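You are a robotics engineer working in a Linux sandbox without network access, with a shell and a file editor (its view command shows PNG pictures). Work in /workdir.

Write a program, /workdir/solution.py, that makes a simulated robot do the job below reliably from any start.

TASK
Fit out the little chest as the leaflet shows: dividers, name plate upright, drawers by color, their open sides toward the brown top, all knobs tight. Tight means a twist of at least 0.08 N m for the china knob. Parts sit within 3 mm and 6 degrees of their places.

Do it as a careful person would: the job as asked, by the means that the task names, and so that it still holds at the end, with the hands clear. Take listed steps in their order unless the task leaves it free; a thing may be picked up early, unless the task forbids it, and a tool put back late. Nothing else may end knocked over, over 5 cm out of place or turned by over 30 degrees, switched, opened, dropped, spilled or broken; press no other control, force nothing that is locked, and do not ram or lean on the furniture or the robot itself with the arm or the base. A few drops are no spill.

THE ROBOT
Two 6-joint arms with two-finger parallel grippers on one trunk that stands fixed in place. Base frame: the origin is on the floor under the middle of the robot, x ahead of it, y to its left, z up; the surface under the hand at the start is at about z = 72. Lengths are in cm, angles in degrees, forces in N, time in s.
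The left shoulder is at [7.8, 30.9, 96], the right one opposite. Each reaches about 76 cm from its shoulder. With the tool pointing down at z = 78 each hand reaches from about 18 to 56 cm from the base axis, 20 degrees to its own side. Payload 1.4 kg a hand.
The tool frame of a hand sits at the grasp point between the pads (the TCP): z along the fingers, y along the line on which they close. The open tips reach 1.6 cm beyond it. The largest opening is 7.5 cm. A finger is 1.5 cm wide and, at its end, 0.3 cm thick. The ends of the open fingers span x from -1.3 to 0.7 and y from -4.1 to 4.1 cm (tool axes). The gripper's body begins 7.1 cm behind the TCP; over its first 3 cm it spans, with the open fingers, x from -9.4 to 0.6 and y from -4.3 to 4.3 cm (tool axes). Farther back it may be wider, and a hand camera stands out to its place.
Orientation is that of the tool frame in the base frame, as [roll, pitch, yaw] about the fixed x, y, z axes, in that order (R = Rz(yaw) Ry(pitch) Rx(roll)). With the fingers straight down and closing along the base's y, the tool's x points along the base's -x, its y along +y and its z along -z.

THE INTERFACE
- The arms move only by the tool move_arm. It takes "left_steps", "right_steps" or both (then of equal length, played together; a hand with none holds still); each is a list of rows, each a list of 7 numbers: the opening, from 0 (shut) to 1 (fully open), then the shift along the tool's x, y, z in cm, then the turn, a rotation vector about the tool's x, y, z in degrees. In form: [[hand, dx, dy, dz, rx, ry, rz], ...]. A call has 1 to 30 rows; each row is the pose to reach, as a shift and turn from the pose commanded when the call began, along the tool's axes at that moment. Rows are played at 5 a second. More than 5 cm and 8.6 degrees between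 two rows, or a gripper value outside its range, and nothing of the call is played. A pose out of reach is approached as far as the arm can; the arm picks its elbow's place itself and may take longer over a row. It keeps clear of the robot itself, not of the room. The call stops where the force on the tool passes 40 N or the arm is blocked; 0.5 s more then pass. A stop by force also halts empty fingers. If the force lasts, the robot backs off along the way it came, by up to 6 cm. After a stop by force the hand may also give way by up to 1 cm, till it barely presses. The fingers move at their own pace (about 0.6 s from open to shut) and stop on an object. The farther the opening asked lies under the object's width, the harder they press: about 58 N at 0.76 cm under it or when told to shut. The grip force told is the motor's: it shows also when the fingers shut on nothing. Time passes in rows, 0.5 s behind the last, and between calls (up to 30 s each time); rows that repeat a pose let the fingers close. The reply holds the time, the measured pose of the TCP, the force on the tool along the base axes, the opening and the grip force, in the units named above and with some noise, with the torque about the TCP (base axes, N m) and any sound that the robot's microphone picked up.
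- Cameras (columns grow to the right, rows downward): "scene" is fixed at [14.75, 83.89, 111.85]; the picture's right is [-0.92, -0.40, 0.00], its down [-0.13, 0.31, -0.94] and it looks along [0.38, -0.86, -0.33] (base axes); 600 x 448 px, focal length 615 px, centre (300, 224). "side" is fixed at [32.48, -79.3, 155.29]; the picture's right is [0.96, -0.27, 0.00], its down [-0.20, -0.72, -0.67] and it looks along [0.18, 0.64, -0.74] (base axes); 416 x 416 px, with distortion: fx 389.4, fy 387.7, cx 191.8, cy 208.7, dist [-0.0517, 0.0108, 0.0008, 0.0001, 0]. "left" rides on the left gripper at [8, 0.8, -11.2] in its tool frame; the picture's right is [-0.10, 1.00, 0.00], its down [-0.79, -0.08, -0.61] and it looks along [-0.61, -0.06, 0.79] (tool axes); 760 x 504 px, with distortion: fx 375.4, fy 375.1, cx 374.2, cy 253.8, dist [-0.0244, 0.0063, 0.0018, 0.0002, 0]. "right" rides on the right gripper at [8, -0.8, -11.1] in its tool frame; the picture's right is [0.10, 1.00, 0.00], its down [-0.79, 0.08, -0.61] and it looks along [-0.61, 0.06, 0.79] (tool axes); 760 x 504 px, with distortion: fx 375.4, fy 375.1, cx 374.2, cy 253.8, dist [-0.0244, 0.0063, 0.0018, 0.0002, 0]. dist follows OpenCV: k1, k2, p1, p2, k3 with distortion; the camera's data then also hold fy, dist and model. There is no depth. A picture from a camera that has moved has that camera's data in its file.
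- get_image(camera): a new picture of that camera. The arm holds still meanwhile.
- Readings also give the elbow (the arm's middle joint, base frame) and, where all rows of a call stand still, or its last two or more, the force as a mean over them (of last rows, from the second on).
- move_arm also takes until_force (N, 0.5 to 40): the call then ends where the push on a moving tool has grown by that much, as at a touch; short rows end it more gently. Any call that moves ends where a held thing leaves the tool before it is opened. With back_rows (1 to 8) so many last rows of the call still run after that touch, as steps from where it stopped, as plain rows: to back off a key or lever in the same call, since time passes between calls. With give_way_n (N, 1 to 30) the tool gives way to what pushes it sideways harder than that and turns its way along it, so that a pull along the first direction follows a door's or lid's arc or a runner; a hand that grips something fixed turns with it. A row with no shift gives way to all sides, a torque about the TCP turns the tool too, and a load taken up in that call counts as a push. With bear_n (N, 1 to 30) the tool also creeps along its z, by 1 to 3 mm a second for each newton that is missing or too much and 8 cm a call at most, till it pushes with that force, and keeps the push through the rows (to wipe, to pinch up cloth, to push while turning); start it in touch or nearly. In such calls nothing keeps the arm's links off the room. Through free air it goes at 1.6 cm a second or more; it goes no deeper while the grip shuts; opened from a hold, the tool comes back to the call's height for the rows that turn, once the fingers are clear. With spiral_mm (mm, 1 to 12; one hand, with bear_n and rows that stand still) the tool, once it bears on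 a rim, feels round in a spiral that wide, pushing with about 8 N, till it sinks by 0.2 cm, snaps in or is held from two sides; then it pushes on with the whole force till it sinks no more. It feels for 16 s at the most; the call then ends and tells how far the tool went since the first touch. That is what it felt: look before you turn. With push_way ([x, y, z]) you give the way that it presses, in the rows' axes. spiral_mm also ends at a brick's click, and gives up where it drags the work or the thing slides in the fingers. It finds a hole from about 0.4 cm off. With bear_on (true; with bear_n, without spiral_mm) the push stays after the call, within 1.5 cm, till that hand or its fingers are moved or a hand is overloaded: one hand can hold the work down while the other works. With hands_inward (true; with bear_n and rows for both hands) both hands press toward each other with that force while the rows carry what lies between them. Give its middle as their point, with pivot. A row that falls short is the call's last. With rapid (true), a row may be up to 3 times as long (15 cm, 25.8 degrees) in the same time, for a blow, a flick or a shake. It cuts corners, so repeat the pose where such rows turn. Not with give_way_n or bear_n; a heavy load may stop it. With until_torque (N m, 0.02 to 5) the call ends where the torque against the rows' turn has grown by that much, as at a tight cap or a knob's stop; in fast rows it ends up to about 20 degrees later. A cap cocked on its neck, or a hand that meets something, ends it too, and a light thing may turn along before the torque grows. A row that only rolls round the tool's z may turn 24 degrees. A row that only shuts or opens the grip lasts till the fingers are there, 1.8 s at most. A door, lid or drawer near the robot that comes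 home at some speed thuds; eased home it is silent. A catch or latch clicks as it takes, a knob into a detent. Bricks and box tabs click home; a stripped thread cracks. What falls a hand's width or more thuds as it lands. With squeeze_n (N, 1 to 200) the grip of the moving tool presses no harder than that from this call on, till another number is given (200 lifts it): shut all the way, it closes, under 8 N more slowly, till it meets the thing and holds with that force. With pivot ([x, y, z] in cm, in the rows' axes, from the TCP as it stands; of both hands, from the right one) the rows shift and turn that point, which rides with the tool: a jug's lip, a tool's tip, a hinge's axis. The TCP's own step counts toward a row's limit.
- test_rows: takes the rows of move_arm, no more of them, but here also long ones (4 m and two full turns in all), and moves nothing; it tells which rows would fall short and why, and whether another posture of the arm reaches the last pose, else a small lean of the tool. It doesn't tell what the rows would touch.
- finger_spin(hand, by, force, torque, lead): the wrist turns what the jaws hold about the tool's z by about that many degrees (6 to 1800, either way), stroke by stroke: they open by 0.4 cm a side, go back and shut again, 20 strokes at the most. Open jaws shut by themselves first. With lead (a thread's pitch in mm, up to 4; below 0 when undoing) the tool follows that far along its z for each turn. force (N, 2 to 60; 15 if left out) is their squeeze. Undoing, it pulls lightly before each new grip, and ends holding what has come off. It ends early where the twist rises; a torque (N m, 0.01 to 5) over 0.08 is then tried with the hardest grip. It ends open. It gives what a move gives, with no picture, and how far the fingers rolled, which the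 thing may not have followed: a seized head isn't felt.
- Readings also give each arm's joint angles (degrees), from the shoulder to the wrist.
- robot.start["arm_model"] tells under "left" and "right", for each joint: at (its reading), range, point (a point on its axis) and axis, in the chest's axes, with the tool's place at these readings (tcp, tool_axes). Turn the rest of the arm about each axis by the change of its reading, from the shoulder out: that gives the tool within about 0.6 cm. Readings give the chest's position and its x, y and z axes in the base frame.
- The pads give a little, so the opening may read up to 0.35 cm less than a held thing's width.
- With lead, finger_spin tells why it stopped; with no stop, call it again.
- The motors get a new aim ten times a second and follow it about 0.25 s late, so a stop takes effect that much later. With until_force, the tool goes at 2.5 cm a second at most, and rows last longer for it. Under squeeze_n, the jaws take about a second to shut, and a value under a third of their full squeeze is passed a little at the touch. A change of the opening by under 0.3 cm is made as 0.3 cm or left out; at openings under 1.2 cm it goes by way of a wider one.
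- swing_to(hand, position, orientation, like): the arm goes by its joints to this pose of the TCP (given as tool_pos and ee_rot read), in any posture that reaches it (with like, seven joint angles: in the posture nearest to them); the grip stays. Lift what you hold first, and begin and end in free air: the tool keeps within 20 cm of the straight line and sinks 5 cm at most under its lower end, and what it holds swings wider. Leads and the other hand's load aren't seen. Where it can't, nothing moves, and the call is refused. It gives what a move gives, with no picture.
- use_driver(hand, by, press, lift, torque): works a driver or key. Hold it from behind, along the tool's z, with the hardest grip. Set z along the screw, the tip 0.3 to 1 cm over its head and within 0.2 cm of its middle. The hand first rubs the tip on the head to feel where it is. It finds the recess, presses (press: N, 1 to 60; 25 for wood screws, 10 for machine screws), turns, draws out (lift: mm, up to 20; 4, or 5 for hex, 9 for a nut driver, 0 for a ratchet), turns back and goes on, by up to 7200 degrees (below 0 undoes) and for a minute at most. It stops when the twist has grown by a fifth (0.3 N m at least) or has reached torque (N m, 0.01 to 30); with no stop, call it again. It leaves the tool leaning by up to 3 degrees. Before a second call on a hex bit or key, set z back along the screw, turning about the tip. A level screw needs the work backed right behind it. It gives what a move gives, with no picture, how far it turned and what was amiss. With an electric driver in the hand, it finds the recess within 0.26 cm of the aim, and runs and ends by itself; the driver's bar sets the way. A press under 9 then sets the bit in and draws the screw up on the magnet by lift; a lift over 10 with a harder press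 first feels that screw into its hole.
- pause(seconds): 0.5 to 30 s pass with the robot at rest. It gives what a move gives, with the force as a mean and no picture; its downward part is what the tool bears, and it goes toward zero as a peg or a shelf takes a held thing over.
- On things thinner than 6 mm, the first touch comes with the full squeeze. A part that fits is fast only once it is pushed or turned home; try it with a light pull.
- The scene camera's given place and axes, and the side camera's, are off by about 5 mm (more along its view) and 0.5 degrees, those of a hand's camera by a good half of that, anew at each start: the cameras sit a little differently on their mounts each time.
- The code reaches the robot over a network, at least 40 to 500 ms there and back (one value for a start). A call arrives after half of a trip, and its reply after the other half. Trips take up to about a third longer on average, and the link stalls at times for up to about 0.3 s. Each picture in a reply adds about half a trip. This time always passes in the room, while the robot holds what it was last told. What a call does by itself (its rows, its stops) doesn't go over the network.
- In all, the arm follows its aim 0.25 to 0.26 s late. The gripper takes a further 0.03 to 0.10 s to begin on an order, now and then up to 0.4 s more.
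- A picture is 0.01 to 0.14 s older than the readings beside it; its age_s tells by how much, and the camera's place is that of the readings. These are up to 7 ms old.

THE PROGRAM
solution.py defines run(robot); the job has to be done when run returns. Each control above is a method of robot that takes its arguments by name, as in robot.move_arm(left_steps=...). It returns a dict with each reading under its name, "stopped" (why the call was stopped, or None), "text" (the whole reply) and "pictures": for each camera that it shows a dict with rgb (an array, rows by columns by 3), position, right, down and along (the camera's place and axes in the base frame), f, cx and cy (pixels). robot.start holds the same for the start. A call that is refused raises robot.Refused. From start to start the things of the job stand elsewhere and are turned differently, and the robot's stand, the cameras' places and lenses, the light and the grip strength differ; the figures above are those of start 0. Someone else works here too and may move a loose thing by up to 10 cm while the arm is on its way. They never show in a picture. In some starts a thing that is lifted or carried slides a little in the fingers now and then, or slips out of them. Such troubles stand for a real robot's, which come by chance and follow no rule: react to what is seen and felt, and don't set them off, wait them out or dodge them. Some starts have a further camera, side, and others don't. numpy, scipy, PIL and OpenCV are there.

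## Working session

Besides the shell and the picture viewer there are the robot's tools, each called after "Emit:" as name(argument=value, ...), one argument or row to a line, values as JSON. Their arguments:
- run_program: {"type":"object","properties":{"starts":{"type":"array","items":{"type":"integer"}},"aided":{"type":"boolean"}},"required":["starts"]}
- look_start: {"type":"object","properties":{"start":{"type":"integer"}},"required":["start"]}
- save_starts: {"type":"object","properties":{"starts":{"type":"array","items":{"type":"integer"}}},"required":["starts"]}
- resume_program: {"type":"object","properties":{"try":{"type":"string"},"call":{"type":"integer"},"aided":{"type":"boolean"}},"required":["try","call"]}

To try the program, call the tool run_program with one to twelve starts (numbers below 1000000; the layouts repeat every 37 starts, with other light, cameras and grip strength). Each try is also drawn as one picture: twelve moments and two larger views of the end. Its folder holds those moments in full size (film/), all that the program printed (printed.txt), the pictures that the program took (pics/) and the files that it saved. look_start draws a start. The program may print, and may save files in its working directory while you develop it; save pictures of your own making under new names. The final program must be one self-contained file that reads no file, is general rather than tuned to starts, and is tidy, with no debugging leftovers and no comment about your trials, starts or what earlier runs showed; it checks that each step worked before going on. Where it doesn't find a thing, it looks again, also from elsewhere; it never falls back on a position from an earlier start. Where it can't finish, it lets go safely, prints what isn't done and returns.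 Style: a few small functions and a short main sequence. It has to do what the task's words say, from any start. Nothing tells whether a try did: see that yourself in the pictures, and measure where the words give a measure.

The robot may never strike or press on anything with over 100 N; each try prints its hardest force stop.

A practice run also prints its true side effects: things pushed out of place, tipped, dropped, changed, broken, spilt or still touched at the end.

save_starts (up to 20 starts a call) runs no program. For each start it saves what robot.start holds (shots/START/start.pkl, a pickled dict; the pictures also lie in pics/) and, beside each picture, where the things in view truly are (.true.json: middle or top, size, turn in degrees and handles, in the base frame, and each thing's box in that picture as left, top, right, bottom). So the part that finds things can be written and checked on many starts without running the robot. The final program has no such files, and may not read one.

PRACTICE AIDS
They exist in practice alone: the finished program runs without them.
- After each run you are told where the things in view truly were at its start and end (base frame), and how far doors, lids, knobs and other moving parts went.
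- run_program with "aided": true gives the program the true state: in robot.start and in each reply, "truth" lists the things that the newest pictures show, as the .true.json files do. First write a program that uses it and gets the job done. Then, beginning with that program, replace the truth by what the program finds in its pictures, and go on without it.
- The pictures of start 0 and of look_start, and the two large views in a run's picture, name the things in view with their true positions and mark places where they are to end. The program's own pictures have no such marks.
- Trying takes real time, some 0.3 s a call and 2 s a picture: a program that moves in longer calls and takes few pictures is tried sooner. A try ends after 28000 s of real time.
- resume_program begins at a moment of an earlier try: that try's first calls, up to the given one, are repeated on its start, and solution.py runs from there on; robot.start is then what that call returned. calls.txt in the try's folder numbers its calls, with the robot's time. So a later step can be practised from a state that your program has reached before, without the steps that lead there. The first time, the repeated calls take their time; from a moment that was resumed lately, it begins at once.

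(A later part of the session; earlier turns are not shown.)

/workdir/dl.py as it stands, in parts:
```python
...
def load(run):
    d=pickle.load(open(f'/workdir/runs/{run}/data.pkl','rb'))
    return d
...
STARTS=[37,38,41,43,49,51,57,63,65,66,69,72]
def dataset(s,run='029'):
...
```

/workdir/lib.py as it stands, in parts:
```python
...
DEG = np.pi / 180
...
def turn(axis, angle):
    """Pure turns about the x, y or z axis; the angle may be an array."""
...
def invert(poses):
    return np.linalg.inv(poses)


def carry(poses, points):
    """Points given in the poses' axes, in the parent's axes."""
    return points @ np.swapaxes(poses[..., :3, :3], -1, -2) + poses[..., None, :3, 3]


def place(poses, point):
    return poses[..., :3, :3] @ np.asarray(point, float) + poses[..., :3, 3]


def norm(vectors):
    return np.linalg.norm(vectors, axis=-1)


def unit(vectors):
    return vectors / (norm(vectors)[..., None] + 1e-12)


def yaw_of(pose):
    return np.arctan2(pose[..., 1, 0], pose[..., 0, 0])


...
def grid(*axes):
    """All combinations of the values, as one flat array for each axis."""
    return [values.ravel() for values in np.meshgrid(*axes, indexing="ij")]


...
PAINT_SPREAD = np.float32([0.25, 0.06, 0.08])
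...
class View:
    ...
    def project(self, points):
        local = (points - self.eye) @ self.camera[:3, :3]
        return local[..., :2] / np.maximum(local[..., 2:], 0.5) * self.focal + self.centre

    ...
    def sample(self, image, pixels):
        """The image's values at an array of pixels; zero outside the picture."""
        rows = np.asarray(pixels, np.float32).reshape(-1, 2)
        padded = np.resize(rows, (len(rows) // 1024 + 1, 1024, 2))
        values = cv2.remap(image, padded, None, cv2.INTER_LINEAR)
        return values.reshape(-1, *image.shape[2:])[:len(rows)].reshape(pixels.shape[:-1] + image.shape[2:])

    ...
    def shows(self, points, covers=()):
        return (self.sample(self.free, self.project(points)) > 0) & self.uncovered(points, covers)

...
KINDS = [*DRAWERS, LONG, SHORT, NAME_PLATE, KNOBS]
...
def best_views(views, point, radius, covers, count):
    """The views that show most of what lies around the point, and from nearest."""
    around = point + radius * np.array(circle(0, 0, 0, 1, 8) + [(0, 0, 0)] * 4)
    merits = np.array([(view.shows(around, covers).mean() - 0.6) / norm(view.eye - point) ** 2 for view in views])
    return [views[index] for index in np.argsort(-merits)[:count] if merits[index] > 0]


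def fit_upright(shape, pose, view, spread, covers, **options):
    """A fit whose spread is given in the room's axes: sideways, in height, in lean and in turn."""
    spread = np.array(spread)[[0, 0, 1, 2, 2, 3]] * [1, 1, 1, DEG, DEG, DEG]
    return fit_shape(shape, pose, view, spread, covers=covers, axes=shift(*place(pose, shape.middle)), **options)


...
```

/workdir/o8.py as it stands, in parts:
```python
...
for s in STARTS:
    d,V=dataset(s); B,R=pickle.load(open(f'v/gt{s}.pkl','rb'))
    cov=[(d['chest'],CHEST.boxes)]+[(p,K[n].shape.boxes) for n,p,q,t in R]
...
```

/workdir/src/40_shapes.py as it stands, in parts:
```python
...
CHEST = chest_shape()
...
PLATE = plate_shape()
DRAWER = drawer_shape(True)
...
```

View /workdir/v/m.png

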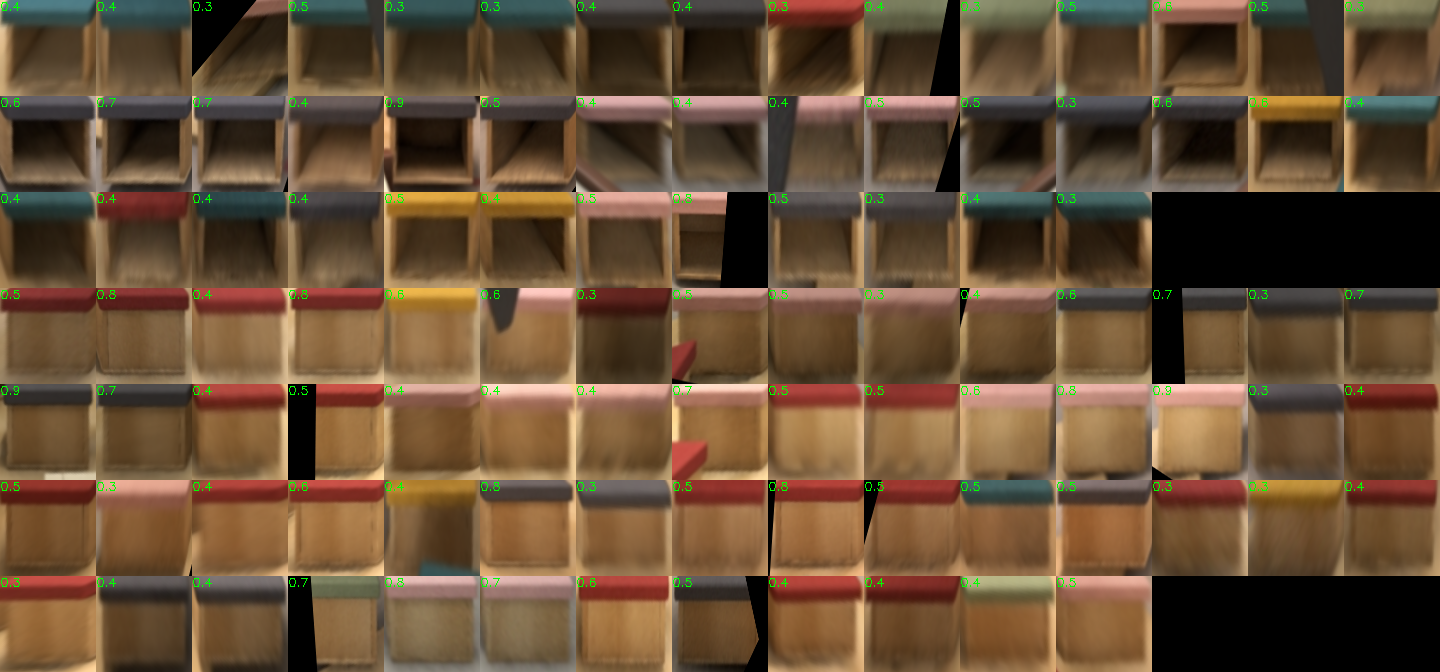

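```bash
cd /workdir && cat > o9.py <<'E'
from dl import *
K={k.name:k for k in KINDS}
def skin_color(shape,pose,views,covers):
    low,high=shape.boxes[0]
    cube=np.c_[*grid(*[[0,.25,.5,.75,1]]*3)]
    skin=low+(high-low)*cube[((cube%1)==0).sum(1)==1]
    colors=[]
    for v in views:
        points=carry(pose,skin); points=points[v.shows(points,[*covers,(pose,shape.boxes)])]
        colors.append(v.sample(v.colors,v.project(points)))
    return np.median(np.vstack(colors),0)
def face_brightness(view, pose, x, y, z, covers):
    points = carry(pose, np.c_[*grid(x, y, z)])
    seen = view.shows(points, covers)
    return np.median(view.sample(view.colors, view.project(points[seen]))[:, 0]) if seen.mean() > 0.4 else np.nan
def open_side(view,pose,covers):
    eye=place(invert(pose),view.eye); side=np.sign(eye[1]); facing=unit(eye-[0,2.2*side,2.5])[1]*side
    own=[*covers,(pose,DRAWER.boxes)]; z=np.linspace(2,3.6,9)
    inside=face_brightness(view,pose,np.linspace(-1.6,1.6,9),[2.2*side],z,own)
    rims=[face_brightness(view,pose,[x],[2.2*side],z,own) for x in (-2.33,2.33)]
    return side,facing,inside,min(rims)-inside,np.mean(rims)-inside
word=np.zeros((60,260),np.uint8); cv2.putText(word,'COLORS',(10,45),cv2.FONT_HERSHEY_TRIPLEX,1.5,255,3)
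x,y,w,h=cv2.boundingRect(word); word=cv2.GaussianBlur(cv2.resize(np.pad(word[y:y+h,x:x+w],((8,8),(0,0))).astype(np.float32),(64,16),interpolation=cv2.INTER_AREA),(0,0),.8)
def word_up(view,pose):
    y,x=np.meshgrid(np.arange(11.5,-12,-1)*.05,np.arange(-37.5,38)*.05,indexing='ij')
    seen=view.sample(view.colors,view.project(carry(pose,np.stack([x,y,0*x+1],-1))))[...,0].copy()
    f=lambda im: im-im.mean(1,keepdims=True)
    return [cv2.matchTemplate(f(im),f(word),cv2.TM_CCOEFF_NORMED).max() for im in (seen,seen[::-1,::-1].copy())]
P={}; O=[]
for s in STARTS:
    d,V=dataset(s); B,R=pickle.load(open(f'v/gt{s}.pkl','rb'))
    for i,(n,pose,q,t) in enumerate(R):
        cov=[(d['chest'],CHEST.boxes)]+[(p,K[m].shape.boxes) for j,(m,p,_,_) in enumerate(R) if j!=i]
        k=K[n]; vs=best_views(V,place(pose,k.shape.middle),min(k.shape.radius,4),cov,4)
        P.setdefault(n,[]).append(skin_color(k.shape,pose,vs,cov))
        if np.cos(yaw_of(pose)-t['yaw']*DEG)<0: pose=pose@turn('z',np.pi)
        if 'drawer' in n and t['tilt']<40:
            for v in best_views(V,place(pose,k.shape.middle),3,cov,8):
                f=fit_upright(DRAWER,pose,v,(.4,.3,4,4),cov); O.append(open_side(v,f.pose,cov))
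        if 'plate' in n:
            print(s,np.array([word_up(v,fit_upright(PLATE,pose,v,(.4,.3,4,4),cov).pose) for v in vs]).ravel())
for n,c in P.items():
    c=np.array(c); print(n,K[n].paint,np.median(c,0),c.std(0),np.sort(norm((c-np.median(c,0))/PAINT_SPREAD))[-3:])
O=np.array(O); O=O[np.isfinite(O).all(1)]
for lo,hi in((.15,.3),(.3,.45),(.45,1)):
  for sd in (1,-1):
    r=O[(O[:,0]==sd)&(O[:,1]>lo)&(O[:,1]<hi)]; print(lo,sd,len(r),*np.percentile(r[:,2:],[0,10,50,90,100],axis=0).T)
E
python -W ignore o9.py
```

```text
37 [0.53 0.13 0.35 0.  ]
38 [0.54 0.13 0.57 0.1  0.68 0.2 ]
41 [0.57 0.16 0.05 0.09 0.28 0.12]
43 [ 0.47  0.1   0.33  0.03 -0.07  0.15 -0.05  0.16]
49 [ 0.34  0.09  0.46  0.1   0.3   0.04  0.32 -0.  ]
51 [ 0.32  0.04  0.4   0.04  0.24 -0.02  0.22 -0.02]
57 [0.52 0.14 0.53 0.13 0.5  0.1  0.43 0.05]
63 [ 0.42  0.07  0.46  0.12  0.27 -0.05  0.26 -0.01]
65 [ 0.35  0.03  0.27  0.    0.15  0.11  0.22 -0.02]
66 [ 0.47  0.1   0.45  0.06  0.36  0.03  0.32 -0.03]
69 [0.51 0.1  0.53 0.11 0.38 0.04 0.39 0.02]
72 [0.43 0.08 0.46 0.1  0.39 0.03 0.41 0.08]
red drawer (-0.62, 0.78, 0.38) [-0.91  0.78  0.46] [0.1  0.01 0.03] [0.62 0.72 0.94]
yellow drawer (-0.28, 0.19, 0.87) [-0.52  0.21  0.88] [0.11 0.02 0.08] [0.93 1.07 3.48]
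green drawer (-0.18, -0.12, 0.09) [-0.41 -0.11  0.12] [0.11 0.01 0.03] [0.72 1.08 1.34]
pink drawer (0.1, 0.19, 0.05) [-0.19  0.22  0.11] [0.17 0.02 0.03] [1.02 1.04 1.44]
teal drawer (-0.5, -0.48, -0.38) [-0.77 -0.44 -0.31] [0.12 0.02 0.03] [0.78 1.09 1.37]
grey drawer (-0.55, -0.03, -0.13) [-0.75 -0.01 -0.09] [0.12 0.01 0.03] [0.78 0.84 1.49]
name plate (-0.66, -0.03, -0.12) [-0.76 -0.01 -0.06] [0.11 0.01 0.02] [0.76 0.78 0.89]
long divider (-0.42, 0.2, 0.43) [-0.4   0.17  0.4 ] [0.12 0.03 0.05] [1.4  1.52 1.65]
short divider (-0.42, 0.2, 0.43) [-0.32  0.17  0.39] [0.11 0.02 0.03] [0.9  1.32 1.75]
knob (0.35, -0.04, -0.05) [ 0.2  -0.01  0.01] [0.13 0.02 0.03] [1.63 1.68 2.14]
0.15 1 44 [-1.75 -1.58 -1.15 -0.61 -0.39] [-0.36 -0.06  0.35  0.59  0.82] [-0.25  0.04  0.43  0.68  0.88]
0.15 -1 31 [-0.85 -0.73 -0.56 -0.43 -0.29] [-0.2  -0.12 -0.02  0.06  0.14] [-0.09 -0.03  0.04  0.13  0.25]
0.3 1 48 [-2.18 -1.82 -1.39 -1.01 -0.92] [-0.08  0.17  0.46  0.78  0.93] [0.19 0.36 0.54 0.82 1.  ]
0.3 -1 43 [-0.99 -0.85 -0.54 -0.35 -0.2 ] [-0.21 -0.12 -0.06  0.06  0.16] [-0.1  -0.07 -0.01  0.12  0.35]
0.45 1 88 [-2.35 -2.1  -1.69 -1.22 -1.01] [-0.6   0.1   0.6   1.2   1.42] [0.01 0.41 0.8  1.34 1.53]
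0.45 -1 94 [-0.85 -0.6  -0.43 -0.22 -0.06] [-0.26 -0.16 -0.08 -0.    0.13] [-0.12 -0.08 -0.03  0.05  0.22]
```

```bash
cd /workdir && cat e6.py | head -40; echo ----; cat e7.py; echo ----; cat e8.py; cat runs/022_start26/printed.txt | cut -c1-220 | head -70; python - <<'E'
import pickle,numpy as np
from lib import *
for s in [37,38,41,43,49,51,57,63,65,66,69,72]:
    B,R=pickle.load(open(f'v/gt{s}.pkl','rb')); L=[r for r in R if 'long' in r[0]][0]
    print(s,[(*b[:2,3].round(1).tolist(),round(yaw_of(b)/DEG)) for b in B],L[3]['centre'])
E
```

```text
def run(robot):
    robot=Rec(robot); arms=restore(robot,STATE); a=arms[0]; resync(a); chest=STATE['chest']; T=STATE['truth']
    try:
        chest=e_divider(a,LONG_DIVIDER,8.85,truth_of(T,'long'),chest,shift(z=FLOOR),'long')
        for k,x in enumerate((2.95,-2.95)):
            chest=e_divider(a,SHORT_DIVIDER,5.1,truth_of(T,'short',k),chest,standing(x,0,FLOOR,90*DEG),'short')
        print('calls',robot.n)
    finally: dump(arms,chest=chest,truth=T,inside=INSIDE)
----
def run(robot):
    robot=Rec(robot); arms=restore(robot,STATE); a=arms[0]; resync(a); chest=STATE['chest']; T=STATE['truth']; INSIDE[:]=STATE['inside']
    try:
        a.line(shift(z=6)@a.tool); a.swing(rest_pose(a)); a=arms[1]; resync(a)
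        for word,x,y in (('red',-1,1),('pink',-1,-1),('yellow',0,1),('teal',0,-1)):
            pose=truth_of(T,word); seat=shift(x*CELL_X,y*CELL_Y/2,.6)
            g,w=best_grip(a,pose,chest@seat,[(pointing_down(0,0,5.7,y*DEG)@shift(.3),5.7 if y%180 else 4.9) for y in (0,90,180,270)])
            print(word,w,a.room(pose@g)/DEG,a.room(chest@seat@g)/DEG)
            if min(a.room(pose@g),a.room(chest@seat@g))<0: continue
            j=e_insert(a,DRAWER,pose,g,w,chest,seat,word,4.6,1.2,.5); leave(a,w,.5); a.look(); print(last_truth(word)); chest=j.chest; INSIDE.append((seat,DRAWER.boxes))
        print('calls',robot.n)
    finally: dump(arms,chest=chest,truth=T,inside=INSIDE)
----
import re
def run(robot):
    robot=Rec(robot); arms=restore(robot,STATE); a=arms[0]; resync(a)
    a.swing(pointing_down(36,-30,90))
    out=[]
    xs=np.arange(35,5,-1.0); rng=np.random.default_rng(1)
    while len(out)<320 and robot.n<700:
        y=rng.uniform(-55,15); z=rng.choice([rng.uniform(73.5,80),rng.uniform(73.5,100)]); yaw=rng.uniform(-180,180); l=rng.normal(size=2)*14
        P=shift(xs,y,z)@turn('x',l[0]*DEG)@turn('y',l[1]*DEG)@pointing_down(0,0,0,yaw*DEG)
        J=backward(P,-1)
        if joint_room(J[:12]).min()<0: continue
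        st=to_twist(invert(forward(a.aim,-1))@P)
        rows=np.c_[np.full(len(P),1),st[:,:3],st[:,3:]/DEG].tolist()
        try: r=robot.test_rows(right_steps=rows)['text']
        except robot.Refused as e: continue
        m=re.search(r'\(row (\d+): ([^;]*); short by ([\d.]+) cm',r)
        if m:
            k=int(m.group(1))-1
            out.append((P[k],m.group(2),float(m.group(3)),k))
        else: out.append((P[-1],'free',0,29))
    pickle.dump(out,open('keep.pkl','wb'))
red 4.9 27.050711750302796 54.135533166535865
 see 0.8571011439949269 [-0.25  0.15  0.19  0.03 -0.15 -0.04]
 see 0.2348313318759054 [-0.97 -0.34  0.22  0.13 -0.16  0.95]
 at [-0.3   0.56 -1.03 -0.94  0.38  0.13]
 at [-0.17  1.53  0.2  -3.02  0.39  0.04]
 gap 0.0
 held 0.14284971484111178 [ 0.26  0.    0.79 -0.   -3.34 -0.02] gap 0.0
 a     q 0.18 0.86 [ 0.76  0.05  6.78  0.06 -2.27 -0.44] slip [0.3 0.  0.1] mv [-0.2 -0.2 -0. ] [] 19
 b     q 0.32 0.86 [-0.74  0.02  6.2  -0.04  8.71  0.01] slip [-0.7  0.   0.1] mv [0.1 0.1 0.1] [] 21
 P1    q 0.00 0.79 [-0.15  0.15  3.48  0.13  0.23 -0.07] slip [0. 0. 0.] mv [ 0.1 -0.1 -0. ] [] 24
 P2    q 0.00 0.79 [-0.07 -0.04  1.48 -0.18  0.26 -0.16] slip [0. 0. 0.] mv [-0.  -0.1 -0. ] [] 26
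[([26.6, 35.8, 75.3], -90.0, 87)]
pink 5.7 55.14183850414149 50.61728230206227
 see 0.920822334172869 [ 0.18 -0.32  0.1  -0.09 -0.02  0.04]
 see 0.9096245220044041 [-0.03 -0.02  0.01 -0.12  0.05 -0.03]
 at [-0.25 -0.26 -0.44  0.51 -0.42  0.26]
 at [-0.29 -0.3   0.03  0.52 -0.32  0.26]
 gap 5.6
 held 0.8400008199487217 [ 0.05  0.31  0.12  0.27 -0.3  -0.19] gap 5.6
 a     q 0.82 0.98 [ 0.58 -0.6   6.66 -0.27 -1.15  1.22] slip [0.  0.1 0. ] mv [-0.4  0.2 -0.9] [([28.3, 2.7, 82.1], 7.0, 1)] 43
 b     q 0.76 0.97 [-0.19 -0.08  6.04 -0.16 -0.08 -0.17] slip [-0. -0. -0.] mv [0.1 0.1 0.3] [([27.6, 3.2, 81.5], 5.0, 1)] 45
 P1    q 0.00 0.98 [ 0.1   0.11  3.75 -0.06  0.03 -0.03] slip [0. 0. 0.] mv [-0.1 -0.1 -0.2] [([27.8, 3.4, 79.2], 5.0, 1)] 48
 P2    q 0.00 0.98 [ 0.01  0.03  1.61  0.28 -0.   -0.08] slip [0. 0. 0.] mv [ 0. -0.  0.] [([27.8, 3.3, 77.1], 5.0, 0)] 50
[([27.8, 3.4, 76.0], 6.0, 0)]
yellow 5.7 21.610533244085524 51.97253803795263
 see 0.8650059159420825 [-0.39 -0.42  0.23 -0.3   0.01 -0.04]
 see 0.8778005497552773 [-0.02  0.14  0.03 -0.1  -0.   -0.06]
 at [ 0.05 -0.43 -0.52  0.83  0.39  0.02]
 at [-0.02 -0.4   0.01  0.74  0.4  -0.08]
 gap 5.6
 held 0.816581891940817 [ 0.03 -0.01  0.1  -0.24 -0.16 -0.01] gap 5.6
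 a     q 0.81 0.90 [ 0.32 -0.09  6.73 -0.19 -0.63  0.63] slip [0.  0.1 0. ] mv [ 0.1 -0.  -0. ] [([33.5, 8.7, 82.1], 6.0, 1)] 69
 b     q 0.80 0.90 [-0.08  0.1   5.89 -0.16  0.25 -0.01] slip [ 0. -0. -0.] mv [0.  0.1 0.2] [([33.1, 8.9, 81.3], 5.0, 1)] 71
 P1    q 0.00 0.91 [ 0.14 -0.15  4.7  -0.19 -0.35  0.01] slip [0. 0. 0.] mv [ 0.1 -0.   0. ] [([33.3, 8.7, 80.1], 5.0, 1)] 74
 a     q 0.94 0.89 [-0.31  0.35  5.16  1.03  0.62  0.04] slip [ 0. -0. -0.] mv [-0.   0.  -0.1] [([32.9, 9.1, 80.6], 5.0, 1)] 76
 b     q 0.79 0.91 [ 0.05 -0.16  5.96 -0.1   0.04  0.07] slip [ 0. -0. -0.] mv [0.1 0.  0.1] [([33.3, 8.7, 81.4], 5.0, 1)] 78
 P1    q 0.00 0.84 [ 0.1   0.16  3.64  0.02  0.06 -0.  ] slip [0. 0. 0.] mv [-0.1 -0.1 -0.1] [([33.3, 9.0, 79.1], 5.0, 1)] 81
 P2    q 0.00 0.85 [ 0.01  0.05  1.59  0.21 -0.18 -0.21] slip [0. 0. 0.] mv [0.1 0.1 0.1] [([33.2, 8.9, 77.0], 5.0, 0)] 83
[([33.2, 8.9, 76.0], 7.0, 1)]
teal 4.9 31.056270061469903 46.79983143965572
 see 0.8314484982974446 [-0.34  0.35  0.24  0.04  0.24  0.64]
 see 0.8417209799269806 [-0.06  0.07  0.04  0.17  0.34 -0.07]
 at [-0.1   0.39 -0.43 -0.47 -0.62 -0.12]
 at [-0.1   0.44  0.06 -0.47 -0.62 -0.12]
 gap 4.81
 held 0.9135482144019478 [-0.21 -0.    0.06 -0.08  0.71  0.03] gap 4.81
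 a     q 0.99 0.83 [ 0.26 -0.69  6.14  4.38 -0.25 -0.34] slip [ 0. -0. -0.] mv [-0.  -0.3 -0.1] [([34.0, 3.6, 82.4], 5.0, 1)] 100
 b     q 1.00 0.81 [-0.15  0.38  6.66 -4.74  0.14 -0.21] slip [ 0. -0. -0.] mv [0.1 0.3 0.1] [([33.5, 4.6, 82.2], 5.0, 5)] 102
 P1    q 0.00 0.78 [ 0.08  0.09  3.88 -0.58  0.01  0.04] slip [0. 0. 0.] mv [-0.1  0.  -0.1] [([33.7, 4.0, 79.4], 5.0, 1)] 105
 P2    q 0.00 0.78 [-0.05  0.08  1.74 -0.16  0.13  0.03] slip [0. 0. 0.] mv [ 0.  -0.  -0.1] [([33.6, 4.0, 77.2], 5.0, 0)] 107
[([33.6, 4.0, 76.0], 5.0, 1)]
calls 110
37 [(53.5, 23.5, 175), (51.0, -37.0, 179)] [62.7, -36.5, 75.1]
38 [(41.5, -23.0, 3), (40.0, 38.5, 2)] [52.5, -22.3, 75.1]
41 [(35.5, 44.0, 2), (37.5, -17.0, 4)] [47.7, -16.3, 75.1]
43 [(58.5, 35.0, 176), (56.5, -27.0, 178)] [67.7, -27.4, 75.1]
49 [(36.0, 43.0, 173), (37.0, -16.5, 179)] [47.7, -16.5, 75.1]
51 [(46.5, 43.5, 179), (47.0, -18.0, 178)] [58.2, -17.8, 75.1]
57 [(56.5, -27.0, 1), (57.0, 35.0, 5)] [67.7, -26.5, 75.1]
63 [(32.5, 40.5, 178), (37.0, -21.5, 179)] [47.7, -21.5, 75.1]
65 [(47.0, 34.0, 1), (46.5, -26.5, 179)] [57.7, -26.5, 75.1]
66 [(42.0, 33.0, 24), (42.0, -26.5, 1)] [52.7, -26.5, 75.1]
69 [(48.5, 34.5, 178), (46.5, -26.5, 179)] [57.7, -26.5, 75.1]
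72 [(52.5, 38.5, 3), (51.5, -23.5, 177)] [62.8, -23.4, 75.1]
```

```bash
cd /workdir && sed -n 12,60p e11.py; for r in 027 028; do echo $r; cut -c1-200 runs/${r}_start26/printed.txt | tail -42; done
```

```text
        v=a.look(); c=max((see_chest(a,chest@seat@turn('z',t*DEG)@invert(seat),v,covers()+[(a.tool@invert(g),KNOB.boxes)]) for t in (0,-5,-10,-15)),key=lambda f:f.quality); mv=tw(invert(chest)@c.pose)[[0,1,5]]; chest=c.pose
        print(tag,'q%.2f'%c.quality,mv.round(1),'tcp',place(invert(chest@seat)@a.tool,[-.3,0,0]).round(1),'r%.0f'%(a.joints[5]/DEG),*tr2(),a.reply['right_torque'][2],a.gap,(a.reply['stopped'] or '')[:20],robot.n,[l for l in a.reply['text'].split('\n') if 'sound' in l])
    g=pointing_down(0,0,2.55)@shift(.3)
    def poses(rolls,z):
        p=place(chest@seat,[0,0,z]); yaws=np.arange(-180,180)*DEG
        P=standing(*p,yaws)@g; r=a.solve(P)[:,5]; o=np.argsort(r)
        return standing(*p,np.interp(rolls,r[o],np.unwrap(yaws[o])))@g
    try:
        a.opening=5/7.5; see('start')
        for sq,ut,z,ang in ((15,.1,-.4,130),(10,None,-1,30),(15,.15,-1,40),(25,.2,-1,40),(25,None,-1,30),(200,.3,-1,40),(200,.5,-2,40),(200,None,-3,40)):
            a.set_gap(0,rows=6,squeeze_n=sq); r0=a.joints[5]; t0=a.reply['right_torque'][2]
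            rows=a.spaced(a.solve(poses(np.arange(r0,r0+ang*DEG,5*DEG),z)),1)
            a.play(rows,**({'until_torque':ut} if ut else {})); print(sq,ut,'rolled %.0f'%((a.joints[5]-r0)/DEG),t0,a.reply['right_force'],[l[:50] for l in a.reply['text'].split('\n') if not l.startswith(('left','right','chest','time','stopped'))])
            see('turn')
            a.line(poses(a.joints[5],0.2)); a.set_gap(5,rows=2)
            a.follow(a.solve(poses(np.linspace(a.joints[5],-40*DEG,9),.3)),1,0)
        print('calls',robot.n)
    finally: dump(arms,chest=chest,truth=T,inside=INSIDE)
027
start q0.78 [-0.2 -0.2 -0.8] tcp [ 0.1 -0.5  2.3] r-107 0.1 100.0 1 [33.5, 3.6, 76.0] 1 5.0 -0.05 5.0  4 []
10 0.1 rolled 104 8.8 [1.0, 0.7, -0.3] ['stopped in row 15 (right hand): the torque grew by the amount asked; the commanded pose is now the measured one']
turn q0.89 [ 0.  -0.1 -0. ] tcp [-0.2 -0.1  2.9] r-3 0.1 4.0 2 [33.5, 3.5, 76.7] 2 5.0 -0.02 2.22 stopped in row 15 (right hand): the torque grew by the amount asked; t 7 []
10 None rolled 21 10.7 [-5.8, -7.2, -0.2] []
turn q0.38 [ 0.1  0.7 -0.9] tcp [-0.2  0.8  3.4] r-35 0.1 -8.0 0 [32.9, 4.2, 76.1] 0 -1.0 0.16 2.22  12 []
Traceback (most recent call last):
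  File "solution.py", line 919, in run
    a.play(a.solve(poses(np.arange(a.joints[5],-60*DEG,-7.5*DEG)[1:],z+.5))) if a.joints[5]>-40*DEG else 0
    ~~~~~~^^^^^^^^^^^^^^^^^^^^^^^^^^^^^^^^^^^^^^^^^^^^^^^^^^^^^^^^^^^^^^^^^^
  File "solution.py", line 468, in play
    self.take_reply(self.robot.move_arm(**{self.name + "_steps": self.rows(part)}, **options))
                    ~~~~~~~~~~~~~~~~~~~^^^^^^^^^^^^^^^^^^^^^^^^^^^^^^^^^^^^^^^^^^^^^^^^^^^^^^
  File "solution.py", line 764, in f
    s.last=getattr(s.r,n)(**k); s.n+=1; return s.last
           ~~~~~~~~~~~~~~^^^^^
Refused: row 1 steps farther than a row can; nothing moved
028
start q0.77 [ 0.  -0.3 -0.6] tcp [-0.2 -0.5  2.2] r-107 0.1 100.0 1 [33.5, 3.6, 76.0] 1 5.0 -0.01 5.0  4 []
15 0.1 rolled 101 0.02 [-1.0, -0.7, -0.2] []
turn q0.89 [-0.2 -0.  -0.2] tcp [-0.2 -0.2  2.5] r-6 0.1 6.0 1 [33.5, 3.5, 76.3] 1 5.0 0.04 2.2 stopped in row 17 (r 7 []
10 None rolled 23 0.02 [-3.0, -3.3, 1.1] []
turn q0.93 [ 0.1  0.  -0.4] tcp [-0.1 -0.2  2.2] r-16 0.1 -3.0 0 [33.5, 3.6, 76.0] 0 5.0 0.17 2.22  13 []
15 0.15 rolled 19 0.04 [1.3, 2.1, 0.4] []
turn q0.94 [-0.1  0.   0.3] tcp [-0.2 -0.7  2.2] r-21 0.1 1.0 0 [33.5, 3.5, 76.0] 0 5.0 -0.09 2.19 stopped in row 6 (ri 19 []
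25 0.2 rolled 7 -0.07 [3.1, 5.7, 0.6] []
turn q0.91 [-0.   0.1 -0.4] tcp [-0.1 -0.7  2.2] r-32 0.1 -1.0 1 [33.4, 3.5, 76.0] 1 4.0 -0.05 2.17 stopped in row 4 (ri 25 []
25 None rolled 23 -0.01 [-2.9, -3.6, 2.4] []
turn q0.93 [ 0.   0.1 -2.3] tcp [-0.1 -0.1  2.3] r-17 0.1 -5.0 0 [33.2, 3.8, 76.0] 0 2.0 0.37 2.19  31 []
200 0.3 rolled 5 -0.01 [3.2, 6.0, 1.6] []
turn q0.88 [ 0.   0.3 -6.3] tcp [ 0.1 -0.4  2.2] r-35 0.1 -8.0 1 [33.1, 4.1, 76.0] 1 -4.0 -0.08 2.17 stopped in row 4 (ri 37 []
200 0.5 rolled 31 0.01 [-3.6, -4.1, 5.4] []
turn q0.27 [  1.6   1.9 -24.7] tcp [ 0.8 -1.3  3.9] r-9 0.1 -40.0 0 [32.9, 4.2, 76.0] 0 -32.0 0.56 2.15  43 []
200 None rolled 34 -0.05 [1.2, 1.2, 12.4] []
turn q0.42 [-0.  -1.  -3.4] tcp [0.5 1.1 2.7] r-6 0.1 -37.0 1 [33.0, 3.9, 76.0] 1 -32.0 0.08 0.0  49 []
calls 52
```

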